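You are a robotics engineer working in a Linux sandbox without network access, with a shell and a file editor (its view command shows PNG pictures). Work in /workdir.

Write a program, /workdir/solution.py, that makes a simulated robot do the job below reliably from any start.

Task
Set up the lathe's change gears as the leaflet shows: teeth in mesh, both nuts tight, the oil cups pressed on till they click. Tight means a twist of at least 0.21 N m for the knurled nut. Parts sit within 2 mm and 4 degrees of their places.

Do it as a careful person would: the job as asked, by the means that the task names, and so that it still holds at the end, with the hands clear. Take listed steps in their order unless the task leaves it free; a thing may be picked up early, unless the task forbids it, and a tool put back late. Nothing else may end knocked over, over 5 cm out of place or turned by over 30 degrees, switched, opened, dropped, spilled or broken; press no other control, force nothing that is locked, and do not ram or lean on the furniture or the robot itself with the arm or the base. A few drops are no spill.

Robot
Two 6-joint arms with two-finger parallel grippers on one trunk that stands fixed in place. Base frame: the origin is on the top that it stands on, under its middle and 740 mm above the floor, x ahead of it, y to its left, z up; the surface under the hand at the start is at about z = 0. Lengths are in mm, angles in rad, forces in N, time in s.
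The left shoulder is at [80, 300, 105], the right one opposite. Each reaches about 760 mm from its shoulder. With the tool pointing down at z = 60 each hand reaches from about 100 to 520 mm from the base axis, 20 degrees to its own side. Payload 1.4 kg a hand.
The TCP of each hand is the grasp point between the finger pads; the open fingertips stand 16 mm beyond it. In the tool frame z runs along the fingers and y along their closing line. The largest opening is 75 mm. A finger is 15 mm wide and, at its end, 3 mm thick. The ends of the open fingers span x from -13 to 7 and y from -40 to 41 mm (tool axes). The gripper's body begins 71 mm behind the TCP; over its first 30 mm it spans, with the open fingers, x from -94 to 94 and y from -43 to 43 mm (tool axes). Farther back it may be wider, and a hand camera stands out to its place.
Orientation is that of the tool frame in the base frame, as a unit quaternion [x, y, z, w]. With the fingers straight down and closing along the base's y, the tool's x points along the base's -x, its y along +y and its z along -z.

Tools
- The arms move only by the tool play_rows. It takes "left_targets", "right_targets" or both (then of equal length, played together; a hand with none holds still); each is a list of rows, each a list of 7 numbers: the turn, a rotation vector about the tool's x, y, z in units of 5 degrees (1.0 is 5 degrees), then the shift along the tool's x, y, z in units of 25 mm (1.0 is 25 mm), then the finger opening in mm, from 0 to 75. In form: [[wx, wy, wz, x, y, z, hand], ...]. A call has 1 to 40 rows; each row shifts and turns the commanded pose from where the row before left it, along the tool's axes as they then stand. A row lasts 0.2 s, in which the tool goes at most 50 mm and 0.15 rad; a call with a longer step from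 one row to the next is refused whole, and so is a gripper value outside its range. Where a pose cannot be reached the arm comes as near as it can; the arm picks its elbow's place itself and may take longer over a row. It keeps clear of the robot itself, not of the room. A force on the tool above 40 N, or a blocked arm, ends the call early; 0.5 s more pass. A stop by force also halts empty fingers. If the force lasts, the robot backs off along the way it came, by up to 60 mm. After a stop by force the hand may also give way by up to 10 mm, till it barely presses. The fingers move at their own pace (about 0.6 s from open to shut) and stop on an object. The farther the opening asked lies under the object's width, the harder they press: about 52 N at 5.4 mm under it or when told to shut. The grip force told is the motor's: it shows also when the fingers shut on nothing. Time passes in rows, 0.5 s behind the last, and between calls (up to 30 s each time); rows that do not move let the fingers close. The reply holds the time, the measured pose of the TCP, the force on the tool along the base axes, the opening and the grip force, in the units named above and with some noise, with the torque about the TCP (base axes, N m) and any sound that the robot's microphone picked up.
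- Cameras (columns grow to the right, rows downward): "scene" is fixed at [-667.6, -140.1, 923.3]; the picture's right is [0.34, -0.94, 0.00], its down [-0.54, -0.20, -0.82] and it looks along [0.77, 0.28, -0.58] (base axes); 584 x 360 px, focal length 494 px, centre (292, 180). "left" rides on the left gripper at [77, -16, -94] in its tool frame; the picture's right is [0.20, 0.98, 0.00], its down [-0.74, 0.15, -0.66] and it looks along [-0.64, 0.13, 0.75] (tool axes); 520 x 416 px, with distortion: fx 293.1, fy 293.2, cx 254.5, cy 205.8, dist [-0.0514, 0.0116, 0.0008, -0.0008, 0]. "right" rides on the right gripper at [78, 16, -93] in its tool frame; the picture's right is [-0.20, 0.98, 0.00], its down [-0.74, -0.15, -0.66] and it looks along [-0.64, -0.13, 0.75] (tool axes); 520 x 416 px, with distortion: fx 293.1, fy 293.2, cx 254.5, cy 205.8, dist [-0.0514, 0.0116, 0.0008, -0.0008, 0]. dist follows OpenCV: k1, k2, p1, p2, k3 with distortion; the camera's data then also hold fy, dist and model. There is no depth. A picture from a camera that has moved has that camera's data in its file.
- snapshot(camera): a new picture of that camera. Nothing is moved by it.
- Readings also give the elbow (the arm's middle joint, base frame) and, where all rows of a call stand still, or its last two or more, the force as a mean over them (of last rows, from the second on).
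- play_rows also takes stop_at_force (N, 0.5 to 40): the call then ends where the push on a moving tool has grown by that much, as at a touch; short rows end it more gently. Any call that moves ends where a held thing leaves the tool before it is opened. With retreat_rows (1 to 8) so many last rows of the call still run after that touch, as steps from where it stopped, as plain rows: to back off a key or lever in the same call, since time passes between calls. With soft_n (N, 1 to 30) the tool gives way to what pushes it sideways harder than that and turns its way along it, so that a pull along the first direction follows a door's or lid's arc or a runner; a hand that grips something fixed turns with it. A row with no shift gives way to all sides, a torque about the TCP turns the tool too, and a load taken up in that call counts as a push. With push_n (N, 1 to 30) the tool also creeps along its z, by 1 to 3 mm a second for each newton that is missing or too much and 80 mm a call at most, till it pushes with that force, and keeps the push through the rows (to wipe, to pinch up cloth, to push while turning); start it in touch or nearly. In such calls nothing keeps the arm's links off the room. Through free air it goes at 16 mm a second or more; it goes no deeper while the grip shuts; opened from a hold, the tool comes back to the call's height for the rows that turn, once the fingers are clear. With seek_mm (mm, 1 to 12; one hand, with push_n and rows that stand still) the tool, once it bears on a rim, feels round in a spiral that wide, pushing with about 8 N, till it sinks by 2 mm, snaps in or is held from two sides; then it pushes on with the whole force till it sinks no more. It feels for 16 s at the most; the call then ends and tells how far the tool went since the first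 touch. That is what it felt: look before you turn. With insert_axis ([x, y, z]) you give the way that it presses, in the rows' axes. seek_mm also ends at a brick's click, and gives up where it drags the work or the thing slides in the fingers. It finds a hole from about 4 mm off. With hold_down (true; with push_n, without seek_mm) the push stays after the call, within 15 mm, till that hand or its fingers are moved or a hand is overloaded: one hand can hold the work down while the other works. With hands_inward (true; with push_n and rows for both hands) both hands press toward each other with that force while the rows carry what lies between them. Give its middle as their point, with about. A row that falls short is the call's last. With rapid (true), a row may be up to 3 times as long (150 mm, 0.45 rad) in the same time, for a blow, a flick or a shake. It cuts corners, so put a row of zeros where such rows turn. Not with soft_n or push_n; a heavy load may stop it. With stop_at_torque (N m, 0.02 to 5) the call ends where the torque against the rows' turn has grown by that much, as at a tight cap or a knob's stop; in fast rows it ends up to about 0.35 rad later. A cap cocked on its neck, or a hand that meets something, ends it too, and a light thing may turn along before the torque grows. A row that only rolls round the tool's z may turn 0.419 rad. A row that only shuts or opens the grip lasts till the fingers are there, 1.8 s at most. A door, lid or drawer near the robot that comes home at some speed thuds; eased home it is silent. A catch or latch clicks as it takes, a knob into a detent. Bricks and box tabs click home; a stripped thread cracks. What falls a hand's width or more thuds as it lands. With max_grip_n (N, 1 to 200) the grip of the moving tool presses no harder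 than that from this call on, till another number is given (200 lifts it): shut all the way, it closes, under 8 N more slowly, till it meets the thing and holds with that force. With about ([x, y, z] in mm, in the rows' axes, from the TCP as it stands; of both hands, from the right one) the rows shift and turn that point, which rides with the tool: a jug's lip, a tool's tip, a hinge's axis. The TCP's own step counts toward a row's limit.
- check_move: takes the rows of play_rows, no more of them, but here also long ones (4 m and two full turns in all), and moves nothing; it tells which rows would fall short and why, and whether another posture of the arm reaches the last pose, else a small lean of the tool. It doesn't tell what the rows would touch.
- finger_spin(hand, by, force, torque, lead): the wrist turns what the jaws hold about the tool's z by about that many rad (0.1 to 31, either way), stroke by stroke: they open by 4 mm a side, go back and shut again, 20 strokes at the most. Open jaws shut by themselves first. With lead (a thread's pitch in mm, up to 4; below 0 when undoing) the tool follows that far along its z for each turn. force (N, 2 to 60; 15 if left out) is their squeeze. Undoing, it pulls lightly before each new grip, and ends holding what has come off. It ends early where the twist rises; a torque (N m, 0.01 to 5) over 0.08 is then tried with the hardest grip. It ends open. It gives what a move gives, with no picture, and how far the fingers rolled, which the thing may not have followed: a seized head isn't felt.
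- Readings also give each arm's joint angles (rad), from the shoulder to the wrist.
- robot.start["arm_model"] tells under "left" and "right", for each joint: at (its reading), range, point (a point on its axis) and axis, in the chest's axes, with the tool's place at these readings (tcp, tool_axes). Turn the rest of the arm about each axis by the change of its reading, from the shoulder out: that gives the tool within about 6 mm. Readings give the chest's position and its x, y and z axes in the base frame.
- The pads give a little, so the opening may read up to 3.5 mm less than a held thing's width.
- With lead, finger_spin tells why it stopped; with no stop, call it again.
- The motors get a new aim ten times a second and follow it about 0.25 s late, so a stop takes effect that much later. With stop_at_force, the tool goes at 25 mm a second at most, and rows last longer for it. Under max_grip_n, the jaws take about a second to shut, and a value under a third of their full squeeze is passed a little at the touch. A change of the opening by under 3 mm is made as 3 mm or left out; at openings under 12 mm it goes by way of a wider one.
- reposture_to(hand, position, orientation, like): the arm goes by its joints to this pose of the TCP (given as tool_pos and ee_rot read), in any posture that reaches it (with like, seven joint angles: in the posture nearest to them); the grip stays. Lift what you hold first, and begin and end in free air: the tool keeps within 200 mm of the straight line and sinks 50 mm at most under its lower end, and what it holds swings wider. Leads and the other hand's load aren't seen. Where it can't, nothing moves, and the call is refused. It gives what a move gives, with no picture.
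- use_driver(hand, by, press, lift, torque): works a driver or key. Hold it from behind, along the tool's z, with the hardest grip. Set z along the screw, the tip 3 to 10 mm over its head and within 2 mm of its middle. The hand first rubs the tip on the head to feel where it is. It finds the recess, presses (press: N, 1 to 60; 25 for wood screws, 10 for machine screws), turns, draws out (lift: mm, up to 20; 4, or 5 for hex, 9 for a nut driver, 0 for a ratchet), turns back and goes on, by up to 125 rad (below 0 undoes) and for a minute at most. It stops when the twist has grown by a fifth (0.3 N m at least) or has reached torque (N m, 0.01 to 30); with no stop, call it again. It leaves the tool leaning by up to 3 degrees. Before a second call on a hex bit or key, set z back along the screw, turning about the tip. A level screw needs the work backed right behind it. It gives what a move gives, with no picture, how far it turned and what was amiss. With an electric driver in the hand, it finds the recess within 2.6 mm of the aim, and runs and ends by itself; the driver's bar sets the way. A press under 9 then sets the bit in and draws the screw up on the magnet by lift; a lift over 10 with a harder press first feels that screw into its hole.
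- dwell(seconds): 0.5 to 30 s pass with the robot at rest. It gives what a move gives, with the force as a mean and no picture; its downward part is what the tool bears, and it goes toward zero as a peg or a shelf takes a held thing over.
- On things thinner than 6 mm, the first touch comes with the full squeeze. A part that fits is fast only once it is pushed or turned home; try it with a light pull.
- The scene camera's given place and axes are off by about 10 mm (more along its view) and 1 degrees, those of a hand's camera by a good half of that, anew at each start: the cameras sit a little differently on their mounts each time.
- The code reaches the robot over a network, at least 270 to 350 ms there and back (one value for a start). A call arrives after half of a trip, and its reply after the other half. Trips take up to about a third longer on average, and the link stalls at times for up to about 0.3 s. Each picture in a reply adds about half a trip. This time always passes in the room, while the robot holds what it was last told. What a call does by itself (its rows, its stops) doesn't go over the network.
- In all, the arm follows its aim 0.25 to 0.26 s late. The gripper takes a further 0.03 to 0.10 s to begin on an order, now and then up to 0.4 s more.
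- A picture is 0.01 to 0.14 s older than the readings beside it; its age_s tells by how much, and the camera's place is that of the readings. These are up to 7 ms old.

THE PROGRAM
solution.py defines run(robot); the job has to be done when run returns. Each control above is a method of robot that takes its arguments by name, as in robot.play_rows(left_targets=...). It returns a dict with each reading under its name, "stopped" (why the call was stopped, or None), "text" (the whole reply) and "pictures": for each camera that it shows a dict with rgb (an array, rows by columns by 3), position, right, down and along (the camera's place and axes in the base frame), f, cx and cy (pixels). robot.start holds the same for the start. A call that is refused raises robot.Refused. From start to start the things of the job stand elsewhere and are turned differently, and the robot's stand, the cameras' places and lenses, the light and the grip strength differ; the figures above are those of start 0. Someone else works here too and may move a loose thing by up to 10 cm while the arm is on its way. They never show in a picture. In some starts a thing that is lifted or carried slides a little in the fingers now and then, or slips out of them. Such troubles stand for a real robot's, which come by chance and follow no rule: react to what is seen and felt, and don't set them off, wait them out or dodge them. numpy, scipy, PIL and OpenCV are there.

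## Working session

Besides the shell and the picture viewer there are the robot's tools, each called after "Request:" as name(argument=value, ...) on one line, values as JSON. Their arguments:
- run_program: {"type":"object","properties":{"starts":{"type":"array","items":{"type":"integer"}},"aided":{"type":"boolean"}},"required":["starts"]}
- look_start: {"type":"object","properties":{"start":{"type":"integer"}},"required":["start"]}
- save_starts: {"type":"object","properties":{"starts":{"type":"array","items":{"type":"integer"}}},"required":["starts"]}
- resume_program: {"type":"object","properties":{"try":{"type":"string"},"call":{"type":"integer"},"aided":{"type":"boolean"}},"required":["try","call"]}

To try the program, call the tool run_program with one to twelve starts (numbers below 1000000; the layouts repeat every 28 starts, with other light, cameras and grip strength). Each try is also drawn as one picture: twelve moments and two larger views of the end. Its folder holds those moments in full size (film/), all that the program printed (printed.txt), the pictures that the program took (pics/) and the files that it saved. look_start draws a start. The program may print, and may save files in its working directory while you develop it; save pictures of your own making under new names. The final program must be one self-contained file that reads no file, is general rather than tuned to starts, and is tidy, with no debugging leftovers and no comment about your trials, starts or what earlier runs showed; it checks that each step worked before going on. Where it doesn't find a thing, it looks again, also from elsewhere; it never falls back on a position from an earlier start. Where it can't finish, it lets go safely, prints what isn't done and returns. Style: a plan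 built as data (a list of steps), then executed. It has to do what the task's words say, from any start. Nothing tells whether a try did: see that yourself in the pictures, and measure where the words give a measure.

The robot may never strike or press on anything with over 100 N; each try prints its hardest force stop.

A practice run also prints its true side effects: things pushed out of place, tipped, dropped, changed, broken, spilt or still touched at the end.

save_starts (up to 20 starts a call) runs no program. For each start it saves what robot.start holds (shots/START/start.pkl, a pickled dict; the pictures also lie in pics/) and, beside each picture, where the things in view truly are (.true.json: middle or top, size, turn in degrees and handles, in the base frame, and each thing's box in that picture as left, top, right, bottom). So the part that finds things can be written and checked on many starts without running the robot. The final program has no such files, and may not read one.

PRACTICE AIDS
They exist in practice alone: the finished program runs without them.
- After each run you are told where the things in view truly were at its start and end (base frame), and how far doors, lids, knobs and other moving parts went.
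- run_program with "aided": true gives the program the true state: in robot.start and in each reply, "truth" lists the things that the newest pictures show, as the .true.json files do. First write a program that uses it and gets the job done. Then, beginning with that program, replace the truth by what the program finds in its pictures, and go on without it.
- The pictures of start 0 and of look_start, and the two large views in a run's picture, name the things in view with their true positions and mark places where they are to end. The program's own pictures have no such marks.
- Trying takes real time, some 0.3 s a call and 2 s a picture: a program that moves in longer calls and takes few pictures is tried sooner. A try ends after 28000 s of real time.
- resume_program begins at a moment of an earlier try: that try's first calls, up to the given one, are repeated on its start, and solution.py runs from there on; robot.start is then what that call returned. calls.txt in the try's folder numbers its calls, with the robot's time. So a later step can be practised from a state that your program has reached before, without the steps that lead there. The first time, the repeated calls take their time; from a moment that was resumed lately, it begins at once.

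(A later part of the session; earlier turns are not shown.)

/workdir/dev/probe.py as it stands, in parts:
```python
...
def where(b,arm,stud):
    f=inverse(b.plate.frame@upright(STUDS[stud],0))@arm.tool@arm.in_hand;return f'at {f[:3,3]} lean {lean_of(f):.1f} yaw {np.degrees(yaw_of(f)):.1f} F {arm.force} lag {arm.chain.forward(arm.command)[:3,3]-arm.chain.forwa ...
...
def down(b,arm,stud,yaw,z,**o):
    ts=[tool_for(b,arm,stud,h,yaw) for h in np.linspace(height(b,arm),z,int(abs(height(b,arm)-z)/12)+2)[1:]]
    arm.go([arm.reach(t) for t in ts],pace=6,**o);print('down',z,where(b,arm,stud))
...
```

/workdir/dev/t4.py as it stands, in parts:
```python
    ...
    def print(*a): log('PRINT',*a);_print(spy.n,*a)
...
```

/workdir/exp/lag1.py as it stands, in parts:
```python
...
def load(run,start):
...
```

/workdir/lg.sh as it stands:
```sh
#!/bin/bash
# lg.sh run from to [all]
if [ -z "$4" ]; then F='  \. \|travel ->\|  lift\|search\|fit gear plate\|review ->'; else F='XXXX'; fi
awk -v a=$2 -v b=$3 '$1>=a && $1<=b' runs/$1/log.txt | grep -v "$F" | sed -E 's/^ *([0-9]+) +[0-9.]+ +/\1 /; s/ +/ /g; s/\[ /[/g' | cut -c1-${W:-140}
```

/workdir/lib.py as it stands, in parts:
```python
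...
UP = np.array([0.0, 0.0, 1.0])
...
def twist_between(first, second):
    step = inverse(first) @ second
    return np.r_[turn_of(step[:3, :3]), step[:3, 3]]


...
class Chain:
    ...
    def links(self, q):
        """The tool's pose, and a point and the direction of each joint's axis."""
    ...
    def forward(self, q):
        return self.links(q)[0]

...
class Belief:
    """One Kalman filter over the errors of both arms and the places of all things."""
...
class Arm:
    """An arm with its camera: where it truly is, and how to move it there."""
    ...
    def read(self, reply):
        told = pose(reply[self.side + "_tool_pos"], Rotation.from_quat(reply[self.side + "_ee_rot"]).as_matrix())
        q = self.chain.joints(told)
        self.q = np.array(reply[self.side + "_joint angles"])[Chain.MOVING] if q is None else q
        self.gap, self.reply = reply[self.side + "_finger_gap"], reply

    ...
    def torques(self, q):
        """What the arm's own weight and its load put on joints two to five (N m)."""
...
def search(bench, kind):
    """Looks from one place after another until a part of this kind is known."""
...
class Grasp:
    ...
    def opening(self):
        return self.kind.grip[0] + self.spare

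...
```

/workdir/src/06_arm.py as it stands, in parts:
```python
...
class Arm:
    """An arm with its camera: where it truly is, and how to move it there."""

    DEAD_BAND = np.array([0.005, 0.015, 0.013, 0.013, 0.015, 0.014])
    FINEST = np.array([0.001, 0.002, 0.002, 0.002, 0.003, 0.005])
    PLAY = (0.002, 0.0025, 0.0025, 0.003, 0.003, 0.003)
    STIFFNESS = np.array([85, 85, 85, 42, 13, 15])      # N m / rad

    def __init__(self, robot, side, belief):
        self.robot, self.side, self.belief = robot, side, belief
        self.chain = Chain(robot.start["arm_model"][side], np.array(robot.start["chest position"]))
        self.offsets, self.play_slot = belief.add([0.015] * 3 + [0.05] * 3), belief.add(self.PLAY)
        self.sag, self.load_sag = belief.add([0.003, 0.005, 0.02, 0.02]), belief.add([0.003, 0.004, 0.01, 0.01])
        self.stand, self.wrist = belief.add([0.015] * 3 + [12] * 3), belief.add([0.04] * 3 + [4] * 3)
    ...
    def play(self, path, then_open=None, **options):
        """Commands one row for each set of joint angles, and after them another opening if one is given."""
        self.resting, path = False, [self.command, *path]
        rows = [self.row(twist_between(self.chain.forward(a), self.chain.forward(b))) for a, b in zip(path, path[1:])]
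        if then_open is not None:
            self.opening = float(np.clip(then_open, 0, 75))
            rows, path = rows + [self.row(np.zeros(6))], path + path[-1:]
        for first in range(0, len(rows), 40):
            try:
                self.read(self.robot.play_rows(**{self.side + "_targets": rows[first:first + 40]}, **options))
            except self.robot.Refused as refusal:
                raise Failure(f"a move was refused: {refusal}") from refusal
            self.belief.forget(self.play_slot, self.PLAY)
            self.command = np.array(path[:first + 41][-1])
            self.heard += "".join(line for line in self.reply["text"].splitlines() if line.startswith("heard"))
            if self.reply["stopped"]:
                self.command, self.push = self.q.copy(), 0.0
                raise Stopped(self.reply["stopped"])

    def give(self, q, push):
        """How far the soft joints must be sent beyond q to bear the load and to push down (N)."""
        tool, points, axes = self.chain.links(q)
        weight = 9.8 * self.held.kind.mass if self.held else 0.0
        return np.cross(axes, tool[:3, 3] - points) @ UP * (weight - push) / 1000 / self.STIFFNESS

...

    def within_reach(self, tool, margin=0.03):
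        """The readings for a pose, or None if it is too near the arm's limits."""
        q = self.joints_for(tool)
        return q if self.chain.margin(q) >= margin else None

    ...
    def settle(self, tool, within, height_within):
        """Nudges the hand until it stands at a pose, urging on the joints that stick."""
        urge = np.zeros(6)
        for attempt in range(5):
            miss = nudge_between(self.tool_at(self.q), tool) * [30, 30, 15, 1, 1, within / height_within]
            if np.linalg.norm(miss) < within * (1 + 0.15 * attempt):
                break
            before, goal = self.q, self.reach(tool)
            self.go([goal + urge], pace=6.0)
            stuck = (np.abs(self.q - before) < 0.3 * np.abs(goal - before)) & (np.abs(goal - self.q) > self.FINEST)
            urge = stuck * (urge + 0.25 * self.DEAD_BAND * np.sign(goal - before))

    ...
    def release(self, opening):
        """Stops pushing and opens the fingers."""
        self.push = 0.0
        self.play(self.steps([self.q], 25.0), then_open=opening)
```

```bash
cd /workdir; cat > exp/lag2.py <<'E'
import sys,pickle;sys.path.insert(0,'/workdir')
from lib import *
from scipy.optimize import least_squares
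np.set_printoptions(suppress=True,precision=1,linewidth=200)
D=pickle.load(open('/workdir/exp/lag.pkl','rb'))
def prep(s):
    st=pickle.load(open(f'/workdir/shots/{s}/start.pkl','rb'))
    class R: pass
    R.start=st;b=Belief();arms={x:Arm(R,x,b) for x in('left','right')}
    out=[]
    for e in D[s]:
        if e['stopped'] or e['n']>260: break
        if e['side']!='left': continue
        a=arms['left']
        # jacobian for a small rigid offset
        def Jinv(q):
            tool,pts,ax=a.chain.links(q);o=np.array([350,300,100.])
            return np.linalg.inv(np.vstack([ax.T,np.cross(ax,o-pts).T]))
        e=dict(e);e['Ji']=np.array([Jinv(q) for q in e['path']]);e['taus']=np.array([np.r_[0,a.torques(q)[0],0] for q in e['path']])
        e['free']=e['open']>0 or e['gap']<3
        out.append(e)
    return out
def sim(p,e):
    T=p[:6]*[1e-3,1e-3,1e-3,1,1,1];a,b,c,v=p[6:12],np.r_[0,p[12],p[13],0,0,0],np.r_[0,p[14],p[15],p[16],0,0],p[17:23]
    cmd=e['path']+e['Ji']@T;q=e['q0'].copy()
    for u,t in zip(cmd[1:],e['taus'][1:]):
        Dd=(a+b*np.abs(t))*1e-3;off=c*t*1e-3
        q=np.clip(q,u-off-Dd,u-off+Dd)
    return q-v*1e-2*(cmd[-1]-cmd[-2])
if __name__=='__main__':
  for s in D:
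    E=[e for e in prep(s) if e['free']]
    f=lambda p:np.r_[np.concatenate([(sim(p,e)-e['q'])*1000 for e in E]),p[:6]*.1]
    p0=np.r_[np.zeros(6),5,5,10,13,15,14,2.5,2,0,0,0,np.zeros(6)]
    r=least_squares(f,p0,loss='soft_l1',f_scale=2,diff_step=None,x_scale=1.0);p=r.x
    res=f(p)[:-6].reshape(-1,6)
    print(s,len(E),'T',p[:6],'a',p[6:12],'b',p[12:14],'c',p[14:17],'v',p[17:23]);print('   mad',np.median(np.abs(res),0)*1.48,'rms',res.std(0))
    if s==2:
        for e,x in list(zip(E,res))[:60]: print(e['n'],len(e['path'])-1,x,'last',(e['path'][-1]-e['path'][-2])*1000,'moved',np.clip((e['q']-e['q0'])*1000,-99,99))
E
python exp/lag2.py
```

```text
1 66 T [ 0.9  1.2 -2.2  0.2  0.   0.3] a [ 4.2  3.5 -5.1  9.5 10.4 10.3] b [2.1 4. ] c [ 0.3 -0.4 -2.1] v [-0.7 -6.9  1.5 22.4 31.5 19. ]
   mad [2.1 2.9 4.9 4.9 2.1 2.4] rms [2.8 7.9 7.1 5.5 3.3 3.2]
2 52 T [ 0.3  0.6  0.8 -0.5 -0.  -1. ] a [  2.7   2.4 -19.8  10.6   6.3   6.7] b [2.3 7.7] c [-0.2  0.4 -9.8] v [ 3.6 -0.7 -2.2 26.1 29.6 24.1]
   mad [1.6 2.9 4.4 4.1 2.7 1.9] rms [2.1 5.2 6.2 5.9 3.1 3.2]
1 10 [ 0.6 -2.   1.  -3.2  5.  -3.9] last [  1.5 -96.3  87.3  17.    3.1  -3.6] moved [  7.7 -99.   99.   39.2   9.2 -12.3]
6 6 [ 3.5 -0.6 -0.4  8.2  6.7 12.2] last [ 68.1  59.6 -59.  -23.7  -4.2   0. ] moved [ 99.   99.  -99.  -99.  -12.6 -17.2]
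8 6 [ 4.4 -0.  -7.4  3.6  1.9  0.9] last [  4.3  40.3 -27.9  12.2  25.6 123.9] moved [ 27.1  99.  -99.   44.7  99.   99. ]
10 11 [-2.7 -0.4 -1.8  0.3 -1.9 -0.5] last [  -8.2    1.1   -2.3    1.6  -27.2 -133.9] moved [-76.8  11.7 -29.5  22.7 -99.  -99. ]
12 8 [ 0.9  3.4 -3.3  3.1  0.2  1.3] last [ 0.  -0.5  7.1 -6.5  0.   0. ] moved [ 49.8 -30.   93.6 -99.   99.   99. ]
14 12 [  0.7  -0.2  -0.8  -7.6  -5.2 -13. ] last [-86.6 -53.3  42.3  18.    1.9   9.9] moved [-99.  -99.   99.   99.   26.9  99. ]
16 5 [1.1 4.1 1.4 0.7 2.5 5.5] last [107.9   8.5  -6.5  -6.3  -7.3 -18.3] moved [ 99.   28.3  -6.  -12.2 -29.4 -88.5]
18 5 [-3.   1.3 -6.1 -1.8  6.8  7.2] last [105.3  -6.1  -0.1   5.   -2.1 -14.3] moved [ 99.  -15.7   6.1   3.  -16.5 -72.8]
20 5 [  0.2   5.2 -12.9   0.    6.4   3.5] last [107.1  -6.6   6.4   2.9   0.7 -12.5] moved [ 99.  -36.7  13.   12.2  -6.6 -58.6]
22 5 [ -2.6   3.8 -11.4   1.1   2.4  -5.2] last [114.6  -9.5   4.5   4.3   4.4  -5.7] moved [ 99.  -46.3  15.6  19.1  22.3 -22.1]
24 4 [ 1.2 -6.3 -0.7  3.9  1.7 -1. ] last [120.8 -44.   18.6 -17.3 -12.3  -3.9] moved [ 99.  -99.   63.5 -43.7 -29.9 -21.1]
26 26 [  2.8   5.1  12.4  -6.7 -10.8  -0. ] last [  0.5  -8.8  74.1 -65.3   0.1   0.5] moved [-99.  99. -99. -99.  53.  99.]
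28 10 [ 0.5 -7.2  5.8 -5.6 -3.9  0.1] last [  0.2   2.4  22.7 -25.1   0.    0.2] moved [  8.7  23.7  99.  -99.  -19.4  -0.1]
29 2 [ 2.9  1.9 -1.4  0.5  3.2 -0.3] last [-4.2  0.5  3.2 -3.7 12.8 -1.2] moved [ -5.2  -1.9  13.2 -19.1   2.3   0.6]
45 3 [-0.3  2.7 -0.8  1.5 -3.  -0.2] last [0. 0. 0. 0. 0. 0.] moved [ 0.3 -2.7  2.5 -3.8  0.6  0.2]
46 5 [ 1.3  6.4 -5.8  2.6  0.3  1.7] last [ -0.4  -1.9 -46.7  48.6  -0.1  -0.4] moved [ -1.3 -25.5 -99.   99.   -0.2  -1.6]
47 2 [ 0.8 -3.9  0.3  0.3 -1.8  1.4] last [ -0.5   7.  -69.2  62.2  -0.1  -0.5] moved [ -0.8   4.  -99.   99.    1.8  -1.3]
49 15 [  2.8 -11.1   3.3  -1.6  -3.5   1.7] last [  0.4  -9.1  75.5 -66.3   0.2   0.4] moved [-99.   99.  -99.  -99.   20.6  31.9]
51 2 [ 0.3 -2.  -0.8  0.4  2.1 -1. ] last [  10.2   89.7 -180.8  160.4  -12.3  -12.9] moved [ 18.3  99.  -99.   99.  -13.9  -6.5]
53 8 [  0.2 -10.1  -1.1   0.7  -0.4   0. ] last [  0.1  -2.5  31.2 -28.7   0.    0.1] moved [  0.4  12.2  99.  -99.   12.2  -3.8]
54 1 [ 1.9 -0.4  1.7 -2.7 -0.1 -2.3] last [ -8.3  -6.6   9.5 -12.   -1.    2.6] moved [ -4.5  -1.5   6.  -12.7   0.4   1.6]
55 1 [ 0.5 -7.9 -1.9  1.4  2.2  1.6] last [ 8.5 -8.9  3.4 -0.1 -1.2  0.9] moved [ 3.9 -1.6  6.9 -7.1 -1.9 -1.8]
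56 2 [  0.5   3.6 -11.7   2.9  -2.   -1.8] last [-4.3 -5.5  0.1 11.   0.2  1.3] moved [ -2.7 -22.7  11.7  -3.8   2.    1.4]
57 2 [-0.7  0.8  6.5 -2.1 -0.9 -1.6] last [  4.3  16.6 -11.3   0.2  -0.6   0.7] moved [ 4.1 -0.7 -6.7  7.8  1.1  1.5]
58 2 [ 0.2 -1.7  5.5  0.8  1.8  1. ] last [-4.2  5.2 -0.1 -0.9 -1.3 -0.1] moved [-3.6  1.8 -5.5 -0.6 -1.4 -1. ]
59 2 [-2.2 -1.3  5.6 -4.4  1.8  1.4] last [0. 0. 0. 0. 0. 0.] moved [ 2.2  1.3 -5.6  4.4 -1.8 -1.4]
60 4 [1.7 0.7 1.4 2.7 1.2 0.7] last [ -0.2  24.8 -96.8  71.9  -0.1  -0.2] moved [ -1.7  34.5 -99.   99.   -1.2  -0.6]
61 1 [ -1.3  -9.5 -17.6  13.7  -2.7  -3. ] last [  0.7 -87.2 199.2 -94.2   2.5   3.8] moved [  1.3 -19.   99.  -38.7   2.    2.5]
63 8 [-0.2  2.4  4.4 -6.5  0.3  0.6] last [  0.1  -3.7  33.4 -29.7   0.    0.1] moved [ -3.8  13.9  76.1 -99.   -0.3  -0.6]
64 1 [-1.   0.9  2.7 -6.1  0.9 -0.3] last [  8.5  -0.4  12.3 -25.2   0.4   0.1] moved [  3.9  -0.9  13.2 -26.4  -1.    0.2]
65 1 [ 0.  -0.1  2.1 -7.8 -1.3 -0.6] last [-8.5  0.   0.  -0.   1.2 -0.1] moved [-3.5  0.1  0.4 -4.9  0.9  0.7]
82 3 [ 0.8  7.9  1.6 -8.8  1.8 -1.6] last [0. 0. 0. 0. 0. 0.] moved [-0.8  0.1 -1.6  1.1 -1.8  1.6]
83 5 [1.6 1.4 0.7 7.7 0.1 0.6] last [ -0.5  -8.5 -41.1  49.7  -0.2  -0.4] moved [ -1.6 -38.7 -99.   99.   -0.1  -0.5]
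84 3 [-0.6  1.2  0.9  8.4 -0.5  1.5] last [ -0.3  -0.7 -29.   29.8  -0.1  -0.3] moved [  0.6  -4.  -99.   99.    0.5  -1.5]
86 6 [ 0.4  0.1 -3.8 -3.9 -0.8 -0.7] last [  4.1  42.7 -53.2  75.1  27.8 119.2] moved [ 20.3  99.  -99.   99.   99.   99. ]
88 18 [ 3.  12.  -5.2 19.4 -4.4 -3.9] last [   0.   -62.4  151.6 -114.6   -0.     0. ] moved [-99.  99. -99.  99. -99. -99.]
90 7 [-1.5 -2.  -0.8  0.  -1.8  0.7] last [ -0.   -1.9  30.  -28.1  -0.   -0. ] moved [ 14.6  -5.7  99.  -99.   -1.9  12.8]
91 2 [ -0.2   6.5 -14.7   5.2   0.7  -0.7] last [-4.3 -6.   4.1 -5.9 12.7 -1.8] moved [ -4.3 -20.6  21.1 -22.5   7.8   1.2]
92 2 [-1.7 -1.3  3.2 -3.3  1.6  2.2] last [  4.3   0.9 -11.1  11.1  -1.   -2.4] moved [ 4.3  1.3 -6.7  4.9  2.2 -1.7]
93 1 [-0.4 -0.3  1.7 -2.2  0.6  0.5] last [ -8.5   0.5  -1.9  -0.1 -23.5  -3.1] moved [-3.9  0.3 -1.8  2.2 -4.2  0.3]
94 2 [-1.2 -1.2  3.4  0.6 -1.9  0.1] last [  4.3   0.1  -1.6 -11.    0.   -1.7] moved [ 3.4  1.2 -3.4 -0.9 -4.5 -0.2]
95 2 [-2.1  1.4  4.5  0.1 -3.2 -2.3] last [-4.3 -0.5  1.6 -0.  12.7 -1.6] moved [-1.8 -1.4 -4.4 -2.4 10.4 -0.8]
110 2 [-1.2  3.4 -3.3  4.2  0.7  0.7] last [0. 0. 0. 0. 0. 0.] moved [ 1.2 -3.4  3.3 -4.2 -0.7 -0.7]
111 5 [ 0.1 -1.1 -0.4 -2.4 -0.9  2.7] last [ -0.2  -4.5 -44.2  48.7  -0.   -0.2] moved [ -0.1 -22.  -99.   99.    1.   -2.7]
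112 2 [ 2.5 -0.7 -1.5  2.1 -0.1  0.7] last [ -0.3  28.  -64.1  61.6  -0.1  -0.2] moved [ -2.5   0.9 -99.   99.    0.2  -0.6]
114 10 [-5.8  7.5 -5.4  0.6 -1.6 -1.3] last [  0.1  11.9  50.  -61.9   0.    0.1] moved [-99.  -99.   99.  -99.   15.8  35.3]
116 5 [-0.6 -1.2  2.8 -3.7  0.  -1.6] last [  0.    7.8  16.2 -24.    0.    0. ] moved [-10.2  61.2  79.7 -99.  -14.9 -11.3]
117 1 [-0.5  0.8  1.4 -3.4  0.3 -0.7] last [  8.5   3.1   5.6 -14.8  25.6   2.2] moved [  2.7   1.    6.7 -17.4   5.2   0.1]
135 3 [-1.2 19.6 15.3 -1.9 -0.7 -0.8] last [0. 0. 0. 0. 0. 0.] moved [ 0.9 -1.7 -0.9 -1.3  0.7  0.8]
136 4 [ 0.3 -5.9  1.5 -6.4  2.3  2. ] last [ -0.   -3.5 -29.1  32.6  -0.   -0. ] moved [ -0.3  -2.7 -99.   99.   -2.3  -2. ]
137 5 [ 0.9 -3.4  3.3 -1.6 -0.9  1.3] last [ -0.    4.7 -46.2  41.4  -0.   -0. ] moved [ -0.9  -1.2 -99.   99.    0.9  -1.3]
139 9 [ -8.    1.3  12.  -21.   -6.8  -1.7] last [-26.1 -84.8  81.8  15.1  -0.5   1.9] moved [-99.  -99.   99.   99.    6.9  16.8]
3 70 T [-0.2  3.5 -1.1  0.   1.1 -1.8] a [  4.1   5.8 -52.3  12.7   8.9   6.9] b [ 2.1 13.2] c [ 0.2  1.3 -5.3] v [ -3.2 -10.3  13.4  24.3  25.6  23.9]
   mad [2.3 3.6 5.5 3.9 1.8 2.3] rms [3.1 7.1 7.1 5.  3.1 4.6]
5 65 T [-0.1  3.1  0.1 -0.4  0.4 -0.8] a [ 4.8  1.3 -4.6 12.5  9.4  9.2] b [2.9 4.5] c [-0.1  0.1 -0.1] v [-2.4 -8.7 -0.5 19.1 20.1 21.2]
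   mad [1.9 3.5 6.1 3.7 2.5 2.5] rms [ 2.9  5.4 10.   5.7  3.2  2.6]
```

```bash
cd /workdir; cat > exp/entry.py <<'E'
import re,sys
for run in sys.argv[1:]:
    L=open(f'/workdir/runs/{run}/log.txt').read().splitlines();kind='';cur=None
    for l in L:
        t=re.sub(r'\s+',' ',l).replace('[ ','[').strip()
        if '=====' in t: kind=' '.join(t.split('=====')[1].split('real')[0].split())
        if 'measure_held ->' in t: err=t.split('err')[-1] if 'err' in t else ''
        if 'line_up ->' in t: cur=[t.split()[0],kind,'err'+err,re.search(r'xy \[.*?\]',t).group(0)];n=0
        if cur and ('descend ->' in t or 'stir ->' in t):
            n+=1;h=re.search(r' h ([\d.]+)',t).group(1)
            cur.append(('s' if 'stir' in t else '')+h[:-2]+(re.search(r'xy (\[.*?\])',t).group(1) if n==1 else '')) if n<9 else 0
        if cur and ('lower ->' in t or 'lower FAILS' in t): print(' '.join(cur),'FAIL' if 'FAILS' in t else '');cur=None
E
python exp/entry.py 044_start1 044_start2 044_start3 044_start5 | cut -c1-130
```

```text
42 bushing A err [-3.3 -2. 1. ] xy [1. -2.3] 97[-0.1 0.3] 77 57 39 24 19 
63 bushing B err [-2.4 -0. 0.8] xy [0.3 -0.7] 88[0.4 -0.6] 71 57 43 33 21 18 
104 bushing C err [-1.5 -0.6 0.4] xy [0. -0.9] 103[1.3 -1.7] 96 80 64 46 32 19 
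129 steel gear A err [-0.6 -0.7 -0.5] xy [0. -0.7] 68[0.9 -1.7] 68 s69 68 s63 62 59 56 
159 iron gear B err [-1.2 -0.2 -2.1] xy [-0.6 -0.2] 66[0.8 0.2] 62 62 58 48 34 31 27 
224 spacer C err [-1.7 0.3 0.6] xy [0.4 -0. ] 68[0. -0.6] 63 59 53 43 29 21 
250 spacer A err [-1.8 0.3 1.1] xy [-0.7 0.9] 70[-0.8 1.3] 69 s66 52 46 
275 brass gear B err [-1.2 -0.9 0.2] xy [0.3 -0.3] 67[0.6 0.1] 60 49 
308 fiber gear C err [-1.9 -1. -0.4] xy [1.1 -1.2] 68[0.9 1.9] 68 s68 68 s68 68 s68 68 
340 tie bar B err [-1. -0.1 0.9] xy [0.2 -0.5] 99[0.2 -1. ] 90 89 s82 70 
361 washer A err [-2. -0.5 0.3] xy [0.3 0.8] 101[0.6 0.5] 84 81 81 s82 81 s81 81 FAIL
393 washer C err [-4.4 -1.3 3.2] xy [0.7 -0.8] 103[1.2 -1.5] 97 93 92 s92 84 84 s84 FAIL
430 knurled nut A err [-2.7 -1. 0.5] xy [-0.6 0.1] 99[-1. 0.6] 93 92 
495 knurled nut C err [-1.8 0.4 0.8] xy [-1.1 -0. ] 102[-0.4 -0.7] 94 91 
676 oil cup A err [-11. -114.7 117.7] xy [-0.8 0.5] 104[0.1 0.1] 99 
700 oil cup B err [-57.3 -159.3 113.2] xy [0.5 -0.7] 91[-0.8 -0.1] 86 86 
36 bushing A err [-4. -0.2 1. ] xy [-0.3 1.2] 101[-0.2 0.6] 85 70 54 41 30 19 
73 bushing B err [-3.1 0.6 -0.8] xy [-1.2 -0.1] 90[1.7 1.6] 84 69 52 39 23 17 
101 bushing C err [-3.8 2.7 0.8] xy [0.4 0.7] 100[0.8 -0.1] 85 71 57 42 26 18 
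126 steel gear A err [-1.4 -0.3 -0.3] xy [0.2 0.9] 68[-0.2 0.5] 64 63 59 50 35 22 
194 iron gear B err [0.2 1. -2.2] xy [-0.2 -0.5] 68[0.2 -0.4] 68 s65 62 60 55 42 26 
222 spacer C err [-1.5 3.1 -1. ] xy [-0.5 -0.3] 67[-1.3 -0.1] 63 61 57 49 35 22 
249 spacer A err [-0.2 2.3 -0.5] xy [0.3 -0.4] 64[0.2 0.8] 50 45 
276 brass gear B err [-0.8 0.2 -0.5] xy [0.6 0.4] 68[0.5 2.1] 68 s68 68 s68 68 s62 60 
339 fiber gear C err [-0.8 2.7 -0.5] xy [-0.3 0. ] 68[0.7 -0.1] 68 s69 68 s62 56 54 s55 
406 tie bar B err [-0.7 1.9 -1. ] xy [0.8 0.1] 102[0. -0.6] 95 88 89 s89 89 s84 69 
430 washer A err [-1.2 1.8 0.2] xy [0.5 0.1] 102[0.7 0. ] 86 78 
450 washer C err [-0.2 3.9 -1.7] xy [0.4 -1.1] 103[0.5 -0.4] 97 88 78 
472 knurled nut A err [-1. 1.6 0.5] xy [-0. 0.6] 106[0.4 0.5] 98 90 
676 knurled nut C err [-0.1 2.8 -0.3] xy [-0.3 0.2] 100[-0.1 0.5] 90 
36 bushing A err [-1.5 1. 0.7] xy [-0.1 0.4] 104[0.2 -0.2] 97 82 66 53 43 33 22 
62 bushing B err [1.2 -0.1 -0.7] xy [0.1 0.8] 88[1. 2.3] 74 58 46 33 20 17 
85 bushing C err [0.3 -1.8 -0.4] xy [-0.2 0.2] 105[0.9 1. ] 96 80 66 53 41 28 17 
127 steel gear A err [0.6 -0.4 -1.1] xy [-0.3 0.1] 68[1. 0.3] 68 s69 68 s66 62 61 58 
154 iron gear B err [0.6 -1. -2.6] xy [0.3 0.4] 65[0.7 0.8] 62 57 47 34 32 32 s22 
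180 spacer C err [0.6 -0.1 0.5] xy [0.4 -0.5] 66[0.4 -0. ] 62 58 47 33 21 
230 spacer A err [-0.1 -0.8 -0.2] xy [-0.2 1. ] 64[0.2 0.8] 49 45 
251 brass gear B err [0.9 -1.2 -0.4] xy [-1.1 0.8] 65[-0.3 1.2] 52 48 
285 fiber gear C err [-0.9 0. 0.4] xy [-0.4 0.5] 65[-0.7 -0.2] 52 45 
321 tie bar B err [-0. 1.3 -0.2] xy [0.3 -0.6] 99[-0.5 -0.3] 82 69 
340 washer A err [-0.7 0.2 -0.1] xy [-0. -0.3] 107[0.2 -0.7] 101 86 81 81 s82 81 s82 FAIL
377 washer C err [0.8 1.3 0.2] xy [-0.8 -1. ] 100[1.2 -1.3] 85 80 80 
398 knurled nut A err [-0.7 -0.3 -0.1] xy [-0.2 -0.1] 101[-0.4 0.1] 91 
466 knurled nut C err [0.2 -1.8 -0.5] xy [0.1 1.3] 105[-1.1 1. ] 96 90 
548 oil cup A err [-0.5 -0.9 -0.5] xy [-0.8 -0.4] 104[-1. -0.] 98 
575 oil cup B err [-48.8 -44.2 15. ] xy [-0.9 0.7] 90[-1. 0.5] 84 
603 oil cup C err [-96. -90.2 22.3] xy [0.5 -0.6] 109[-0.2 0.4] 109 s107 105 104 s104 104 s104 FAIL
36 bushing A err [-2.8 -0.8 -0.3] xy [-0.1 -0.1] 96[0.4 -0.5] 78 59 44 28 20 19 
61 bushing B err [0.9 -1. -0.5] xy [0.4 -0.2] 88[0.4 -0.7] 72 58 57 56 s49 28 17 
111 bushing C err [-3.3 1.6 1.3] xy [-0.2 -0.7] 107[0.5 2.2] 106 s107 106 s107 106 s107 106 FAIL
144 bushing C err [-3.2 0.6 0.5] xy [0.5 -0.7] 102[0.5 -1.7] 95 78 63 50 37 25 20 
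171 steel gear A err [-0.6 0.6 -0.6] xy [0.1 0.4] 62[-0.9 1.1] 61 61 57 43 28 20 
205 iron gear B err [-0.4 1.1 -3.2] xy [-0.9 0.8] 66[-1.2 -0.1] 61 60 55 42 32 31 s32 FAIL
267 spacer C err [-1.2 1.5 0.3] xy [-0. 0.1] 69[2. -2.4] 68 s69 69 s67 65 60 55 
297 spacer A err [-1.1 0.8 -0.5] xy [-0.4 0.8] 69[-1.3 1.4] 68 s69 68 s69 69 s69 69 FAIL
322 spacer A err [-0.7 0.8 0.1] xy [-0.1 0.8] 69[-0.5 1.1] 69 s69 69 s69 69 s69 69 
355 brass gear B err [-6.8 0.2 5.1] xy [1.1 -1.3] 73[1. -1.2] s73 73 s73 73 s73 72 s69 
423 fiber gear C err [-1.6 -0.1 0. ] xy [-0.6 0.5] 66[1.1 0.4] 60 56 55 s56 54 54 s55 
608 tie bar B err [-1.6 0.4 0.5] xy [0.2 0.7] 101[0.2 0.5] 90 89 s81 71 71 
629 washer A err [-1.5 1.1 0.4] xy [0.7 -0.6] 101[0.7 -0.4] 84 82 81 s82 82 s82 82 FAIL
662 washer C err [-1.1 1.3 0.5] xy [-0.2 -0.9] 101[-0.3 -1. ] 85 80 80 
683 knurled nut A err [-1.8 0.9 0.8] xy [-0.7 -0. ] 103[1. -1.2] 96 92 
```

```bash
cd /workdir; W=135 ./lg.sh 044_start5 339 358 | grep -v "look\|approach $"; echo ------; W=135 ./lg.sh 044_start2 286 330 | grep -v "look\|approach $\|settle\|fetch"
```

```text
339 height_on_stud -> 44.08149124147486
339 inspect -> 44.08149124147486 seat 45.4 err [-0.6 -0.5 0.2]
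339 ===== brass gear B real 858 cpu 25
339 fetch 
341 fit brass gear q 0.82 n 103 [491.7 315.3 0.5] lean 0.0
341 measure_part -> True [491.7 315.2 0. ] err [-1.3 -0.8 -0.1]
341 approach -> left tilt 0.22 spare 24
341 take_hold 
344 settle -> [-0.1 -0.1 2.1]
345 take_hold -> in_hand [6.6 0.1 32.7] tilt 0.227 side -0.003
346 line_up 
348 fit brass gear q 0.43 n 76 [388.4 191.5 115. ] lean 1.3
348 fit brass gear q 0.60 n 86 [382.6 192.2 113.2] lean 2.9
348 measure_held -> True in_hand [11.9 -0.8 33.5] tilt 0.264 side -0.000 err [-6.8 0.2 5.1]
349 settle -> [-0.4 -0.4 -1.7]
355 settle -> [-1.6 0.2 0.5]
355 line_up -> None h 74.5 xy [1.1 -1.3] lean 0.2 yaw 1.94 push 0.0
355 lower 
356 descend -> [66.5 0. ] h 73.5 xy [1. -1.2] lean 0.2 yaw 1.94 push 0.0
357 stir -> [1.5 2. ] h 73.9 xy [0.4 -1.4] lean 0.1 yaw 1.93 push 2.049799434997883
358 descend -> [65.9 1. ] h 73.2 xy [1. 0.4] lean 0.3 yaw 1.94 push 1.0497994349978832
------
286 stir -> [1. 14.4] h 49.2 xy [-2. 1.8] lean 0.6 yaw 2.00 push 14.40728196998032
286 lower -> None h 49.2 xy [-2. 1.8] lean 0.6 yaw 2.00 push 14.40728196998032
287 descend -> [44.4] {'push': 2} h 47.8 xy [-1.3 2.9] lean 0.4 yaw 2.01 push 2
289 descend -> [42.2] {'push': 6} h 45.2 xy [0.1 1.9] lean 0.4 yaw 1.21 push 6
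289 let_go 
292 inspect 
293 height_on_stud -> 44.91637991049309
293 inspect -> 44.91637991049309 seat 45.4 err [-1.6 1.9 -0.1]
293 ===== fiber gear C real 558 cpu 28
295 fit fiber gear q 0.89 n 170 [323. 394. -0.1] lean 0.2
295 measure_part -> True [323.5 394.1 0. ] err [2.5 4.1 -0.1]
295 approach -> left tilt 0.22 spare 24
295 take_hold 
299 take_hold -> in_hand [5.1 0. 30.4] tilt 0.221 side -0.001
300 line_up 
301 travel FAILS stopped in row 1 (left hand): the held thing left the tool; the commanded pose is now the measured one
301 line_up FAILS stopped in row 1 (left hand): the held thing left the tool; the commanded pose is now the measured one
301 PRINT Trouble: stopped in row 1 (left hand): the held thing left the tool; the commanded pose is now the measured one.
301 let_go 
307 fit fiber gear q 0.86 n 167 [324.2 397.5 0.1] lean 0.1
307 measure_part -> True [324.5 397.6 0. ] err [2.5 4.6 -0.1]
307 approach -> left tilt 0.22 spare 24
307 take_hold 
311 take_hold -> in_hand [4.3 0. 29.5] tilt 0.217 side -0.000
312 line_up 
313 travel FAILS stopped in row 5 (left hand): the held thing left the tool; the commanded pose is now the measured one
313 line_up FAILS stopped in row 5 (left hand): the held thing left the tool; the commanded pose is now the measured one
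313 PRINT Trouble: stopped in row 5 (left hand): the held thing left the tool; the commanded pose is now the measured one.
313 let_go 
319 fit fiber gear q 0.87 n 168 [335.2 408.2 -0.2] lean 0.2
319 measure_part -> True [335.6 408.2 0. ] err [2.6 4.2 -0.1]
319 approach -> left tilt 0.22 spare 24
319 take_hold 
322 take_hold -> in_hand [4.7 -0. 29.7] tilt 0.222 side 0.001
323 PRINT Trouble: stopped in row 3 (left hand): the held thing left the tool; the commanded pose is now the measured one.
323 let_go 
329 fit fiber gear q 0.89 n 168 [334.1 406.8 0.3] lean 0.1
329 measure_part -> True [334.4 406.9 0. ] err [3.4 2.9 -0.1]
329 approach -> left tilt 0.22 spare 24
329 take_hold 
```

```bash
cd /workdir; W=135 ./lg.sh 044_start3 520 532 a| grep -v "look\|approach $"; echo ------; W=135 ./lg.sh 044_start3 596 645 | grep -v "look\|approach $\|settle\|fetch"
```

```text
520 . 3 l [500.2 382. 22.9] h0.01 t-0.23 gap 37.8 F[-5. -1.1 0.2] tz 0.04 
521 . 1 l [500.5 380.5 22. ] h0.01 t-0.22 gap 37.8 F[-7.6 -0.9 -1.5] tz 0.04 
521 settle -> [-0.8 0.1 -2.2]
522 . 0 {'then_open': 0, 'max_grip_n': 200} l [500.6 380.1 22.1] h0.01 t-0.22 gap 13.8 F[-7.7 -1.5 0.1] tz 0.04 
522 take_hold -> in_hand [2.5 0. 22.1] tilt 0.219 side -0.002
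522 lift 
523 . 3 l [500.3 380.4 40.8] h0.01 t-0.21 gap 13.8 F[-3.3 0.4 -2.2] tz 0.02 
523 line_up 
524 . 12 l [430. 220.7 133.2] h0.00 t-0.21 gap 13.8 F[6.2 -1.8 2. ] tz -0.04 
524 travel -> True
525 fit oil cup q 0.58 n 26 [430.1 219.5 110.8] lean 3.0
525 fit oil cup q 0.73 n 33 [428.4 219.7 113.6] lean 10.7
525 measure_held -> True in_hand [4.2 -0.3 18.9] tilt 0.023 side -0.002 err [-63.2 -318. 113.3]
525 fit gear plate q 0.64 n 74 [379.1 174.5 -0.4] lean 0.1
525 settle FAILS the left hand cannot reach [433. 224. 129.]
525 line_up FAILS the left hand cannot reach [433. 224. 129.]
525 PRINT Trouble: the left hand cannot reach [433. 224. 129.].
525 lift 
526 . 1 l [433. 220. 150.] h0.01 t-0.24 gap 13.8 F[-4.7 0.2 -2.1] tz 0.00 
526 set_down 
527 . 10 l [378.3 327.9 42.7] h-0.00 t-0.01 gap 13.8 F[0.1 -0.4 1.9] tz 0.07 
527 travel -> True
528 fit gear plate q 0.94 n 48 [379.5 175. -0.2] lean 0.1
528 review -> oil (491,538)1.5
528 fit oil cup q 0.75 n 32 [378. 326.9 22.9] lean 0.5
528 measure_held -> True in_hand [3.8 -0.3 19. ] tilt 0.023 side -0.004 err [-112. -211.1 22.8]
529 . 3 l [379.6 326.6 28. ] h0.00 t-0.02 gap 13.8 F[0.1 0.9 2. ] tz 0.02 
530 . 2 l [380.7 326. 25.9] h-0.00 t-0.02 gap 13.8 F[-3.7 1. 0.3] tz 0.04 
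530 settle -> [-2.4 0.8 0.9]
531 . 6 l [383.9 326.3 22.9] h-0.00 t-0.03 gap 13.8 F[2.2 1.2 8.2] tz 0.03 
531 let_go 
532 . 1 {'then_open': 28} l [383.7 326.7 23.5] h-0.00 t-0.03 gap 27.8 F[0.9 0.6 0.2] tz -0.04 
532 lift 
------
597 take_hold -> in_hand [3.3 -0. 23.1] tilt 0.222 side 0.001
598 line_up 
600 fit oil cup q 0.70 n 27 [336.9 133.4 117. ] lean 1.1
600 fit oil cup q 0.83 n 36 [335.4 133.9 119.6] lean 11.0
600 measure_held -> True in_hand [4.2 -0.4 20.2] tilt 0.026 side -0.000 err [-96. -90.2 22.3]
603 line_up -> None h 111.1 xy [0.5 -0.6] lean 0.3 yaw 1.74 push 0.0
603 lower 
604 descend -> [103.1 0. ] h 109.0 xy [-0.2 0.4] lean 0.3 yaw 1.75 push 0.0
605 descend -> [101. 0.9] h 109.0 xy [-0.3 0.4] lean 1.1 yaw 1.75 push 0.8938420254086515
606 stir -> [1.5 3.1] h 107.4 xy [-0.3 -2.2] lean 0.6 yaw 1.75 push 3.0924980235517197
607 descend -> [99.4 2.1] h 105.1 xy [0.5 -1.7] lean 0.1 yaw 1.74 push 2.0924980235517197
608 descend -> [97.1 2.9] h 104.2 xy [-0.6 -2. ] lean 0.1 yaw 1.75 push 2.939500257763856
609 stir -> [1.5 4. ] h 104.3 xy [-0.3 -2.4] lean 0.2 yaw 1.75 push 4
610 descend -> [96.3 4. ] h 104.0 xy [0.7 -2. ] lean 0.0 yaw 1.75 push 4.005366814936284
611 stir -> [2.5 4. ] h 104.3 xy [-0.8 -2.1] lean 0.2 yaw 1.74 push 4
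612 descend -> [96.3 5.2] h 103.9 xy [0.2 -2.1] lean 0.2 yaw 1.74 push 5.161357866508361
613 stir -> [3.5 4. ] h 104.0 xy [-0.7 -3.3] lean 0.7 yaw 1.74 push 4
614 descend -> [96. 6.3] h 103.6 xy [0.1 -2.6] lean 0.1 yaw 1.74 push 6.30602837038086
615 stir -> [4.5 4. ] h 102.8 xy [-1.3 -3.7] lean 0.8 yaw 1.74 push 4
616 descend -> [95.2 7.4] h 102.4 xy [-0.5 -3.3] lean 0.6 yaw 1.74 push 7.436478732714687
617 stir -> [4.5 4. ] h 102.4 xy [-0.3 -3.8] lean 0.8 yaw 1.74 push 4
618 descend -> [95.2 8.5] h 101.5 xy [-0.3 -3.5] lean 0.3 yaw 1.74 push 8.516686772841616
619 stir -> [4.5 4. ] h 102.5 xy [-0.8 -4.1] lean 1.0 yaw 1.74 push 4
620 descend -> [95.2 9.5] h 101.6 xy [-0.6 -3.6] lean 0.7 yaw 1.74 push 9.464053093684724
621 stir -> [4.5 4. ] h 102.5 xy [-0.3 -3.5] lean 0.6 yaw 1.74 push 4
622 descend -> [95.2 10.4] h 101.6 xy [0.9 -3.3] lean 0.6 yaw 1.74 push 10.42612688519101
622 lower FAILS the oil cup sticks 3 mm above its seat
622 PRINT Trouble: the oil cup sticks 3 mm above its seat.
622 let_go 
625 inspect 
626 height_on_stud -> 98.13701534453858
626 inspect -> 98.13701534453858 seat 97.2 err [-89.7 -89.4 0. ]
626 take_again 
627 take_hold 
633 take_hold -> in_hand [3.7 -0. 24.3] tilt 0.221 side 0.001
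633 take_again -> None h 98.1 xy [0.6 0.1] lean 0.0 yaw 0.00 push 0.0
633 lower 
633 lower -> None h 98.1 xy [0.6 0.1] lean 0.0 yaw 0.00 push 0.0
634 descend -> [97.1 6. ] h 97.8 xy [-0.6 -0.6] lean 0.0 yaw 0.00 push 6
635 descend -> [96.8 9. ] h 97.7 xy [-0.2 0. ] lean 0.1 yaw 0.00 push 9
636 descend -> [96.7 12. ] h 98.0 xy [-0.3 -0. ] lean 0.1 yaw 0.00 push 12
637 descend -> [97. 15.] h 98.2 xy [0.1 -0. ] lean 0.2 yaw 0.00 push 15
638 descend -> [97.2 18. ] h 98.3 xy [-1.2 -0.4] lean 0.1 yaw 0.00 push 18
639 descend -> [97.3 21. ] h 97.7 xy [0.1 -0.6] lean 0.4 yaw 0.00 push 21
639 let_go 
642 inspect 
643 height_on_stud -> 97.3876703202957
643 inspect -> 97.3876703202957 seat 97.2 err [-89.7 -89.4 0. ]
643 clear_hands 
643 rest 
644 rest 
645 PRINT All done.
645 end real 2476 cpu 43
```

```bash
cd /workdir; W=170 ./lg.sh 044_start2 296 337 a | grep "^[0-9]* \. "; grep -n "left the tool" runs/044_*/log.txt | grep PRINT | cut -c1-60; python - <<'E'
import pickle
c=pickle.load(open('/workdir/runs/044_start2/calls.pkl','rb'))
for n in (299,300,301,311,312,313,322,323,333,334,335):
    r=c[n-1][2];print(n,round(r['time'],1),r.get('left_finger_gap'),r.get('left_grasp_force'),[l for l in r['text'].splitlines() if 'heard' in l],[(t['name'],t['centre'],t.get('turn')) for t in r.get('truth',[]) if 'fiber' in t['name']])
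E
```

```text
296 . 5 l [321. 392.3 34. ] h-0.01 t-0.21 gap 54.5 F[0.9 -1.3 2.5] tz 0.03 
297 . 1 l [323. 392.3 32.3] h-0.01 t-0.22 gap 54.5 F[1. -0.4 1.9] tz 0.08 
298 . 1 l [322.3 392.6 31.1] h-0.00 t-0.22 gap 54.5 F[-0.9 0. 0.9] tz -0.07 
299 . 0 {'then_open': 0, 'max_grip_n': 200} l [322.2 392.8 30.8] h0.00 t-0.22 gap 28.6 F[0. -1.2 2.3] tz -0.04 
300 . 3 l [325. 394.9 57. ] h0.00 t-0.23 gap 29.3 F[0.6 -1.6 -2.2] tz -0.01 
301 . 15 l [323.6 394.6 60.4] h0.00 t-0.22 gap 0.0 F[0.3 -0.7 -1.5] tz 0.01 stopped in row 1 (left hand): the held thing left the tool; the commanded pose is now the meas
302 . 1 {'then_open': 44} l [323.1 394.2 60.4] h0.00 t-0.22 gap 44.2 F[-0.9 -0.9 -0.8] tz 0.05 
303 . 4 l [323. 393.2 91.9] h0.00 t-0.21 gap 44.2 F[-0.4 -0.1 -3.4] tz -0.01 
304 . 3 l [295.3 384. 145.4] h0.00 t-0.23 gap 0.0 F[-0.5 0. -1.9] tz 0.02 
306 . 5 l [311.2 391.6 65.2] h0.00 t-0.20 gap 53.8 F[0.4 0.2 1.7] tz 0.02 
308 . 5 l [322.9 396.5 34.5] h0.00 t-0.22 gap 53.8 F[-0.5 -0.4 3.2] tz 0.02 
309 . 1 l [325.1 397.6 32.9] h0.00 t-0.22 gap 53.8 F[-0.4 -0.9 2.5] tz -0.02 
310 . 1 l [323.4 397.3 30.8] h0.00 t-0.22 gap 53.8 F[2.6 -0.3 0.2] tz 0.00 
311 . 0 {'then_open': 0, 'max_grip_n': 200} l [322.3 397.6 29.8] h0.00 t-0.22 gap 28.6 F[4.2 -0.6 -0.2] tz 0.01 
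312 . 3 l [322.7 397.3 52.4] h0.00 t-0.22 gap 28.6 F[-0.4 0.2 -2.9] tz 0.01 
313 . 15 l [321.6 396.5 134.4] h0.00 t-0.21 gap 0.0 F[0.7 -1.5 -0.8] tz -0.02 stopped in row 5 (left hand): the held thing left the tool; the commanded pose is now the me
314 . 1 {'then_open': 44} l [321.6 396.4 134.3] h0.00 t-0.21 gap 44.4 F[-0.1 -0.4 -0.1] tz 0.01 
315 . 4 l [322. 396.8 167.1] h0.00 t-0.22 gap 44.4 F[-3.6 -1.2 -3.3] tz 0.02 
316 . 2 l [288.6 384. 149.5] h0.00 t-0.21 gap 0.0 F[2.2 1.6 1.9] tz 0.01 
318 . 4 l [325.2 403.4 65.3] h0.00 t-0.20 gap 53.8 F[0.9 -0.6 1.7] tz 0.04 
320 . 5 l [332.6 407.6 33.9] h-0.01 t-0.21 gap 53.8 F[0.5 -0.4 1. ] tz 0.05 
321 . 1 l [333.5 407. 30.5] h-0.01 t-0.22 gap 53.8 F[0.3 -0.6 1.4] tz 0.01 
322 . 0 {'then_open': 0, 'max_grip_n': 200} l [334.1 406.8 30. ] h-0.01 t-0.22 gap 28.6 F[-1.5 -0.3 3. ] tz 0.05 
323 . 3 l [334.7 406.8 55.5] h-0.01 t-0.23 gap 0.0 F[-0.3 -0.5 -2.5] tz 0.02 stopped in row 3 (left hand): the held thing left the tool; the commanded pose is now the mea
324 . 1 {'then_open': 44} l [334.4 406.7 55.4] h-0.01 t-0.22 gap 44.2 F[-0.7 0.7 -0.2] tz -0.04 
325 . 4 l [334.7 407.5 86.4] h-0.01 t-0.22 gap 44.2 F[0.7 0. -2.2] tz 0.03 
326 . 3 l [306.1 395.7 147.5] h-0.01 t-0.24 gap 0.0 F[-0.1 -0.8 -1.9] tz -0.01 
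328 . 5 l [321.6 401.9 65.9] h-0.01 t-0.21 gap 54.0 F[0.6 0.5 2.2] tz -0.04 
330 . 5 l [332.8 406.9 35.3] h0.00 t-0.22 gap 54.0 F[0.3 0.3 2. ] tz -0.05 
331 . 1 l [334.6 406.1 33. ] h0.00 t-0.22 gap 54.0 F[-1.2 0.2 2.2] tz -0.01 
332 . 1 l [332.9 407.1 31.9] h0.00 t-0.22 gap 54.0 F[1.1 0.5 1.9] tz 0.00 
333 . 0 {'then_open': 0, 'max_grip_n': 200} l [332.7 407.1 30.9] h0.00 t-0.22 gap 28.6 F[1.2 -0.9 3.8] tz -0.02 
334 . 3 l [333.6 407.1 55. ] h0.00 t-0.22 gap 28.6 F[-0.2 -0.5 -3.4] tz -0.04 
335 . 15 l [321.9 116. 147.4] h0.00 t-0.21 gap 28.6 F[-3.9 3.1 -3.1] tz 0.02 
337 . 2 l [324.7 117.3 143.7] h-0.01 t-0.22 gap 28.6 F[0.3 -1.6 1.2] tz 0.06 
runs/044_start1/log.txt:1372: 645 1592.7  PRINT Trouble: sto
runs/044_start2/log.txt:762: 301  489.2  PRINT Trouble: stop
runs/044_start2/log.txt:796: 313  507.0  PRINT Trouble: stop
runs/044_start2/log.txt:827: 323  520.6  PRINT Trouble: stop
runs/044_start2/log.txt:1278: 545 1016.7  PRINT Trouble: sto
runs/044_start2/log.txt:1352: 601 1215.2  PRINT Trouble: sto
runs/044_start2/log.txt:1530: 724 1624.0  PRINT Trouble: sto
runs/044_start5/log.txt:501: 190  334.0  PRINT Trouble: stop
runs/044_start5/log.txt:1386: 590 1020.5  PRINT Trouble: sto
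299 486.9 28.6 51.1 [] [('large fiber gear', [321.0, 390.0, 12.0], None)]
300 488.3 29.3 0.0 [] [('large fiber gear', [324.0, 392.0, 17.0], None)]
301 489.2 0.0 39.0 [] [('large fiber gear', [322.0, 393.0, 12.0], None)]
311 503.1 28.6 51.1 [] [('large fiber gear', [321.0, 395.0, 12.0], None)]
312 504.5 28.6 51.2 [] [('large fiber gear', [322.0, 395.0, 34.0], None)]
313 507.0 0.0 39.3 [] [('large fiber gear', [333.0, 404.0, 12.0], None)]
322 518.9 28.6 51.0 [] [('large fiber gear', [333.0, 405.0, 12.0], None)]
323 520.6 0.0 37.5 [] [('large fiber gear', [331.0, 404.0, 12.0], None)]
333 533.9 28.6 51.5 [] [('large fiber gear', [331.0, 404.0, 12.0], None)]
334 535.3 28.6 50.3 [] [('large fiber gear', [332.0, 404.0, 36.0], None)]
335 539.1 28.6 50.9 [] [('large fiber gear', [323.0, 112.0, 129.0], None)]
```

```bash
cd /workdir
python - <<'E'
import re
p='src/06_arm.py';s=open(p).read()
s=s.replace('''    DEAD_BAND = np.array([0.005, 0.015, 0.013, 0.013, 0.015, 0.014])
    FINEST = np.array([0.001, 0.002, 0.002, 0.002, 0.003, 0.005])
''','''    FRICTION = np.array([0.0035, 0.0035, 0.0035, 0.0105, 0.008, 0.0075])        # rad, without load
    TRAIL = np.array([0, 0, 0, 0.6, 0.6, 0.6])      # rows by which a joint is slower than the first three
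    FINEST = np.array([0.001, 0.0015, 0.002, 0.002, 0.002, 0.004])
''')
a=s.index('    def give(self, q, push):');b=s.index('    def within_reach')
s=s[:a]+'''    def give(self, q, force):
        """How far the soft joints must be sent beyond q to press with a force (N, base axes)."""
        tool, points, axes = self.chain.links(q)
        return np.cross(axes, tool[:3, 3] - points) @ force / 1000 / self.STIFFNESS

    def bearing_down(self, q, push):
        """The same for carrying the load and pushing down."""
        return self.give(q, UP * ((9.8 * self.held.kind.mass if self.held else 0.0) - push))

    def dead_band(self, q):
        """By how much friction keeps each joint behind its command."""
        return self.FRICTION + 0.0022 * np.r_[0, np.abs(sum(self.torques(q))[:2]), 0, 0, 0]

    def steps(self, start, end, pace):
        """Rows' worth of joint angles from one set to another, at most pace mm each."""
        tools = [self.chain.forward(q) for q in np.linspace(start, end, 5)]
        twists = np.array([twist_between(a, b) for a, b in zip(tools, tools[1:])]) * 4
        count = int(max(np.linalg.norm(twists[:, 3:], axis=1).max() / pace,
                        np.linalg.norm(twists[:, :3], axis=1).max() / min(0.14, pace / 150))) + 1
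        return list(np.linspace(start, end, count + 1)[1:])

    def go(self, stations, pace=30.0, push=0.0, free=True, **options):
        """Moves through sets of joint angles, leading each joint by its friction.

        In free air the command cannot lie far from the readings, and is corrected if it seems to.
        """
        slack, band = self.command - self.q - self.bearing_down(self.q, self.push), self.dead_band(self.q)
        if free:
            self.command += np.clip(slack, -1.2 * band - 0.025, 1.2 * band + 0.025) - slack
        lead, aims = np.clip(slack / band, -1, 1), []
        for start, end in zip([self.q, *stations], stations):
            lead = np.where(np.abs(end - start) > self.FINEST, np.sign(end - start), lead)
            path = self.steps(start, end, pace)
            beyond = lead * self.dead_band(end) + self.bearing_down(end, push)
            aims += [q + beyond + self.TRAIL * (path[0] - start) * (pace <= 10) for q in path]
        self.push = push
        self.play(aims + [stations[-1] + beyond] * (pace <= 10), **options)

'''+s[b:]
s=s.replace('''        self.resting, path = False, [self.command, *path]
''','''        self.resting = False
        path = [self.command] + [q for start, end in zip([self.command, *path], path) for q in self.steps(start, end, 46)]
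''')
s=s.replace('''        """Commands one row for each set of joint angles, and after them another opening if one is given."""''','''        """Commands a row for each set of joint angles, more where one is too far, and then an opening."""''')
s=s.replace("urge = stuck * (urge + 0.25 * self.DEAD_BAND * np.sign(goal - before))","urge = stuck * (urge + 0.15 * self.dead_band(goal) * np.sign(goal - before))")
s=s.replace("self.play(self.steps([self.q], 25.0), then_open=opening)","self.play([self.q], then_open=opening)")
s=s.replace("np.linalg.norm(twists[:, :3], axis=1).max() / min(0.14, pace / 150))","np.linalg.norm(twists[:, :3], axis=1).max() / min(0.145, pace / 250 + 0.01))")
open(p,'w').write(s)
E
grep -n "DEAD_BAND\|\.steps(\|\.give(" src/*
```

```text
src/06_arm.py:145:        path = [self.command] + [q for start, end in zip([self.command, *path], path) for q in self.steps(start, end, 46)]
src/06_arm.py:169:        return self.give(q, UP * ((9.8 * self.held.kind.mass if self.held else 0.0) - push))
src/06_arm.py:194:            path = self.steps(start, end, pace)
src/11_fitting.py:166:        self.arm.play([q + self.arm.give(q, 1) for q in stations])
```

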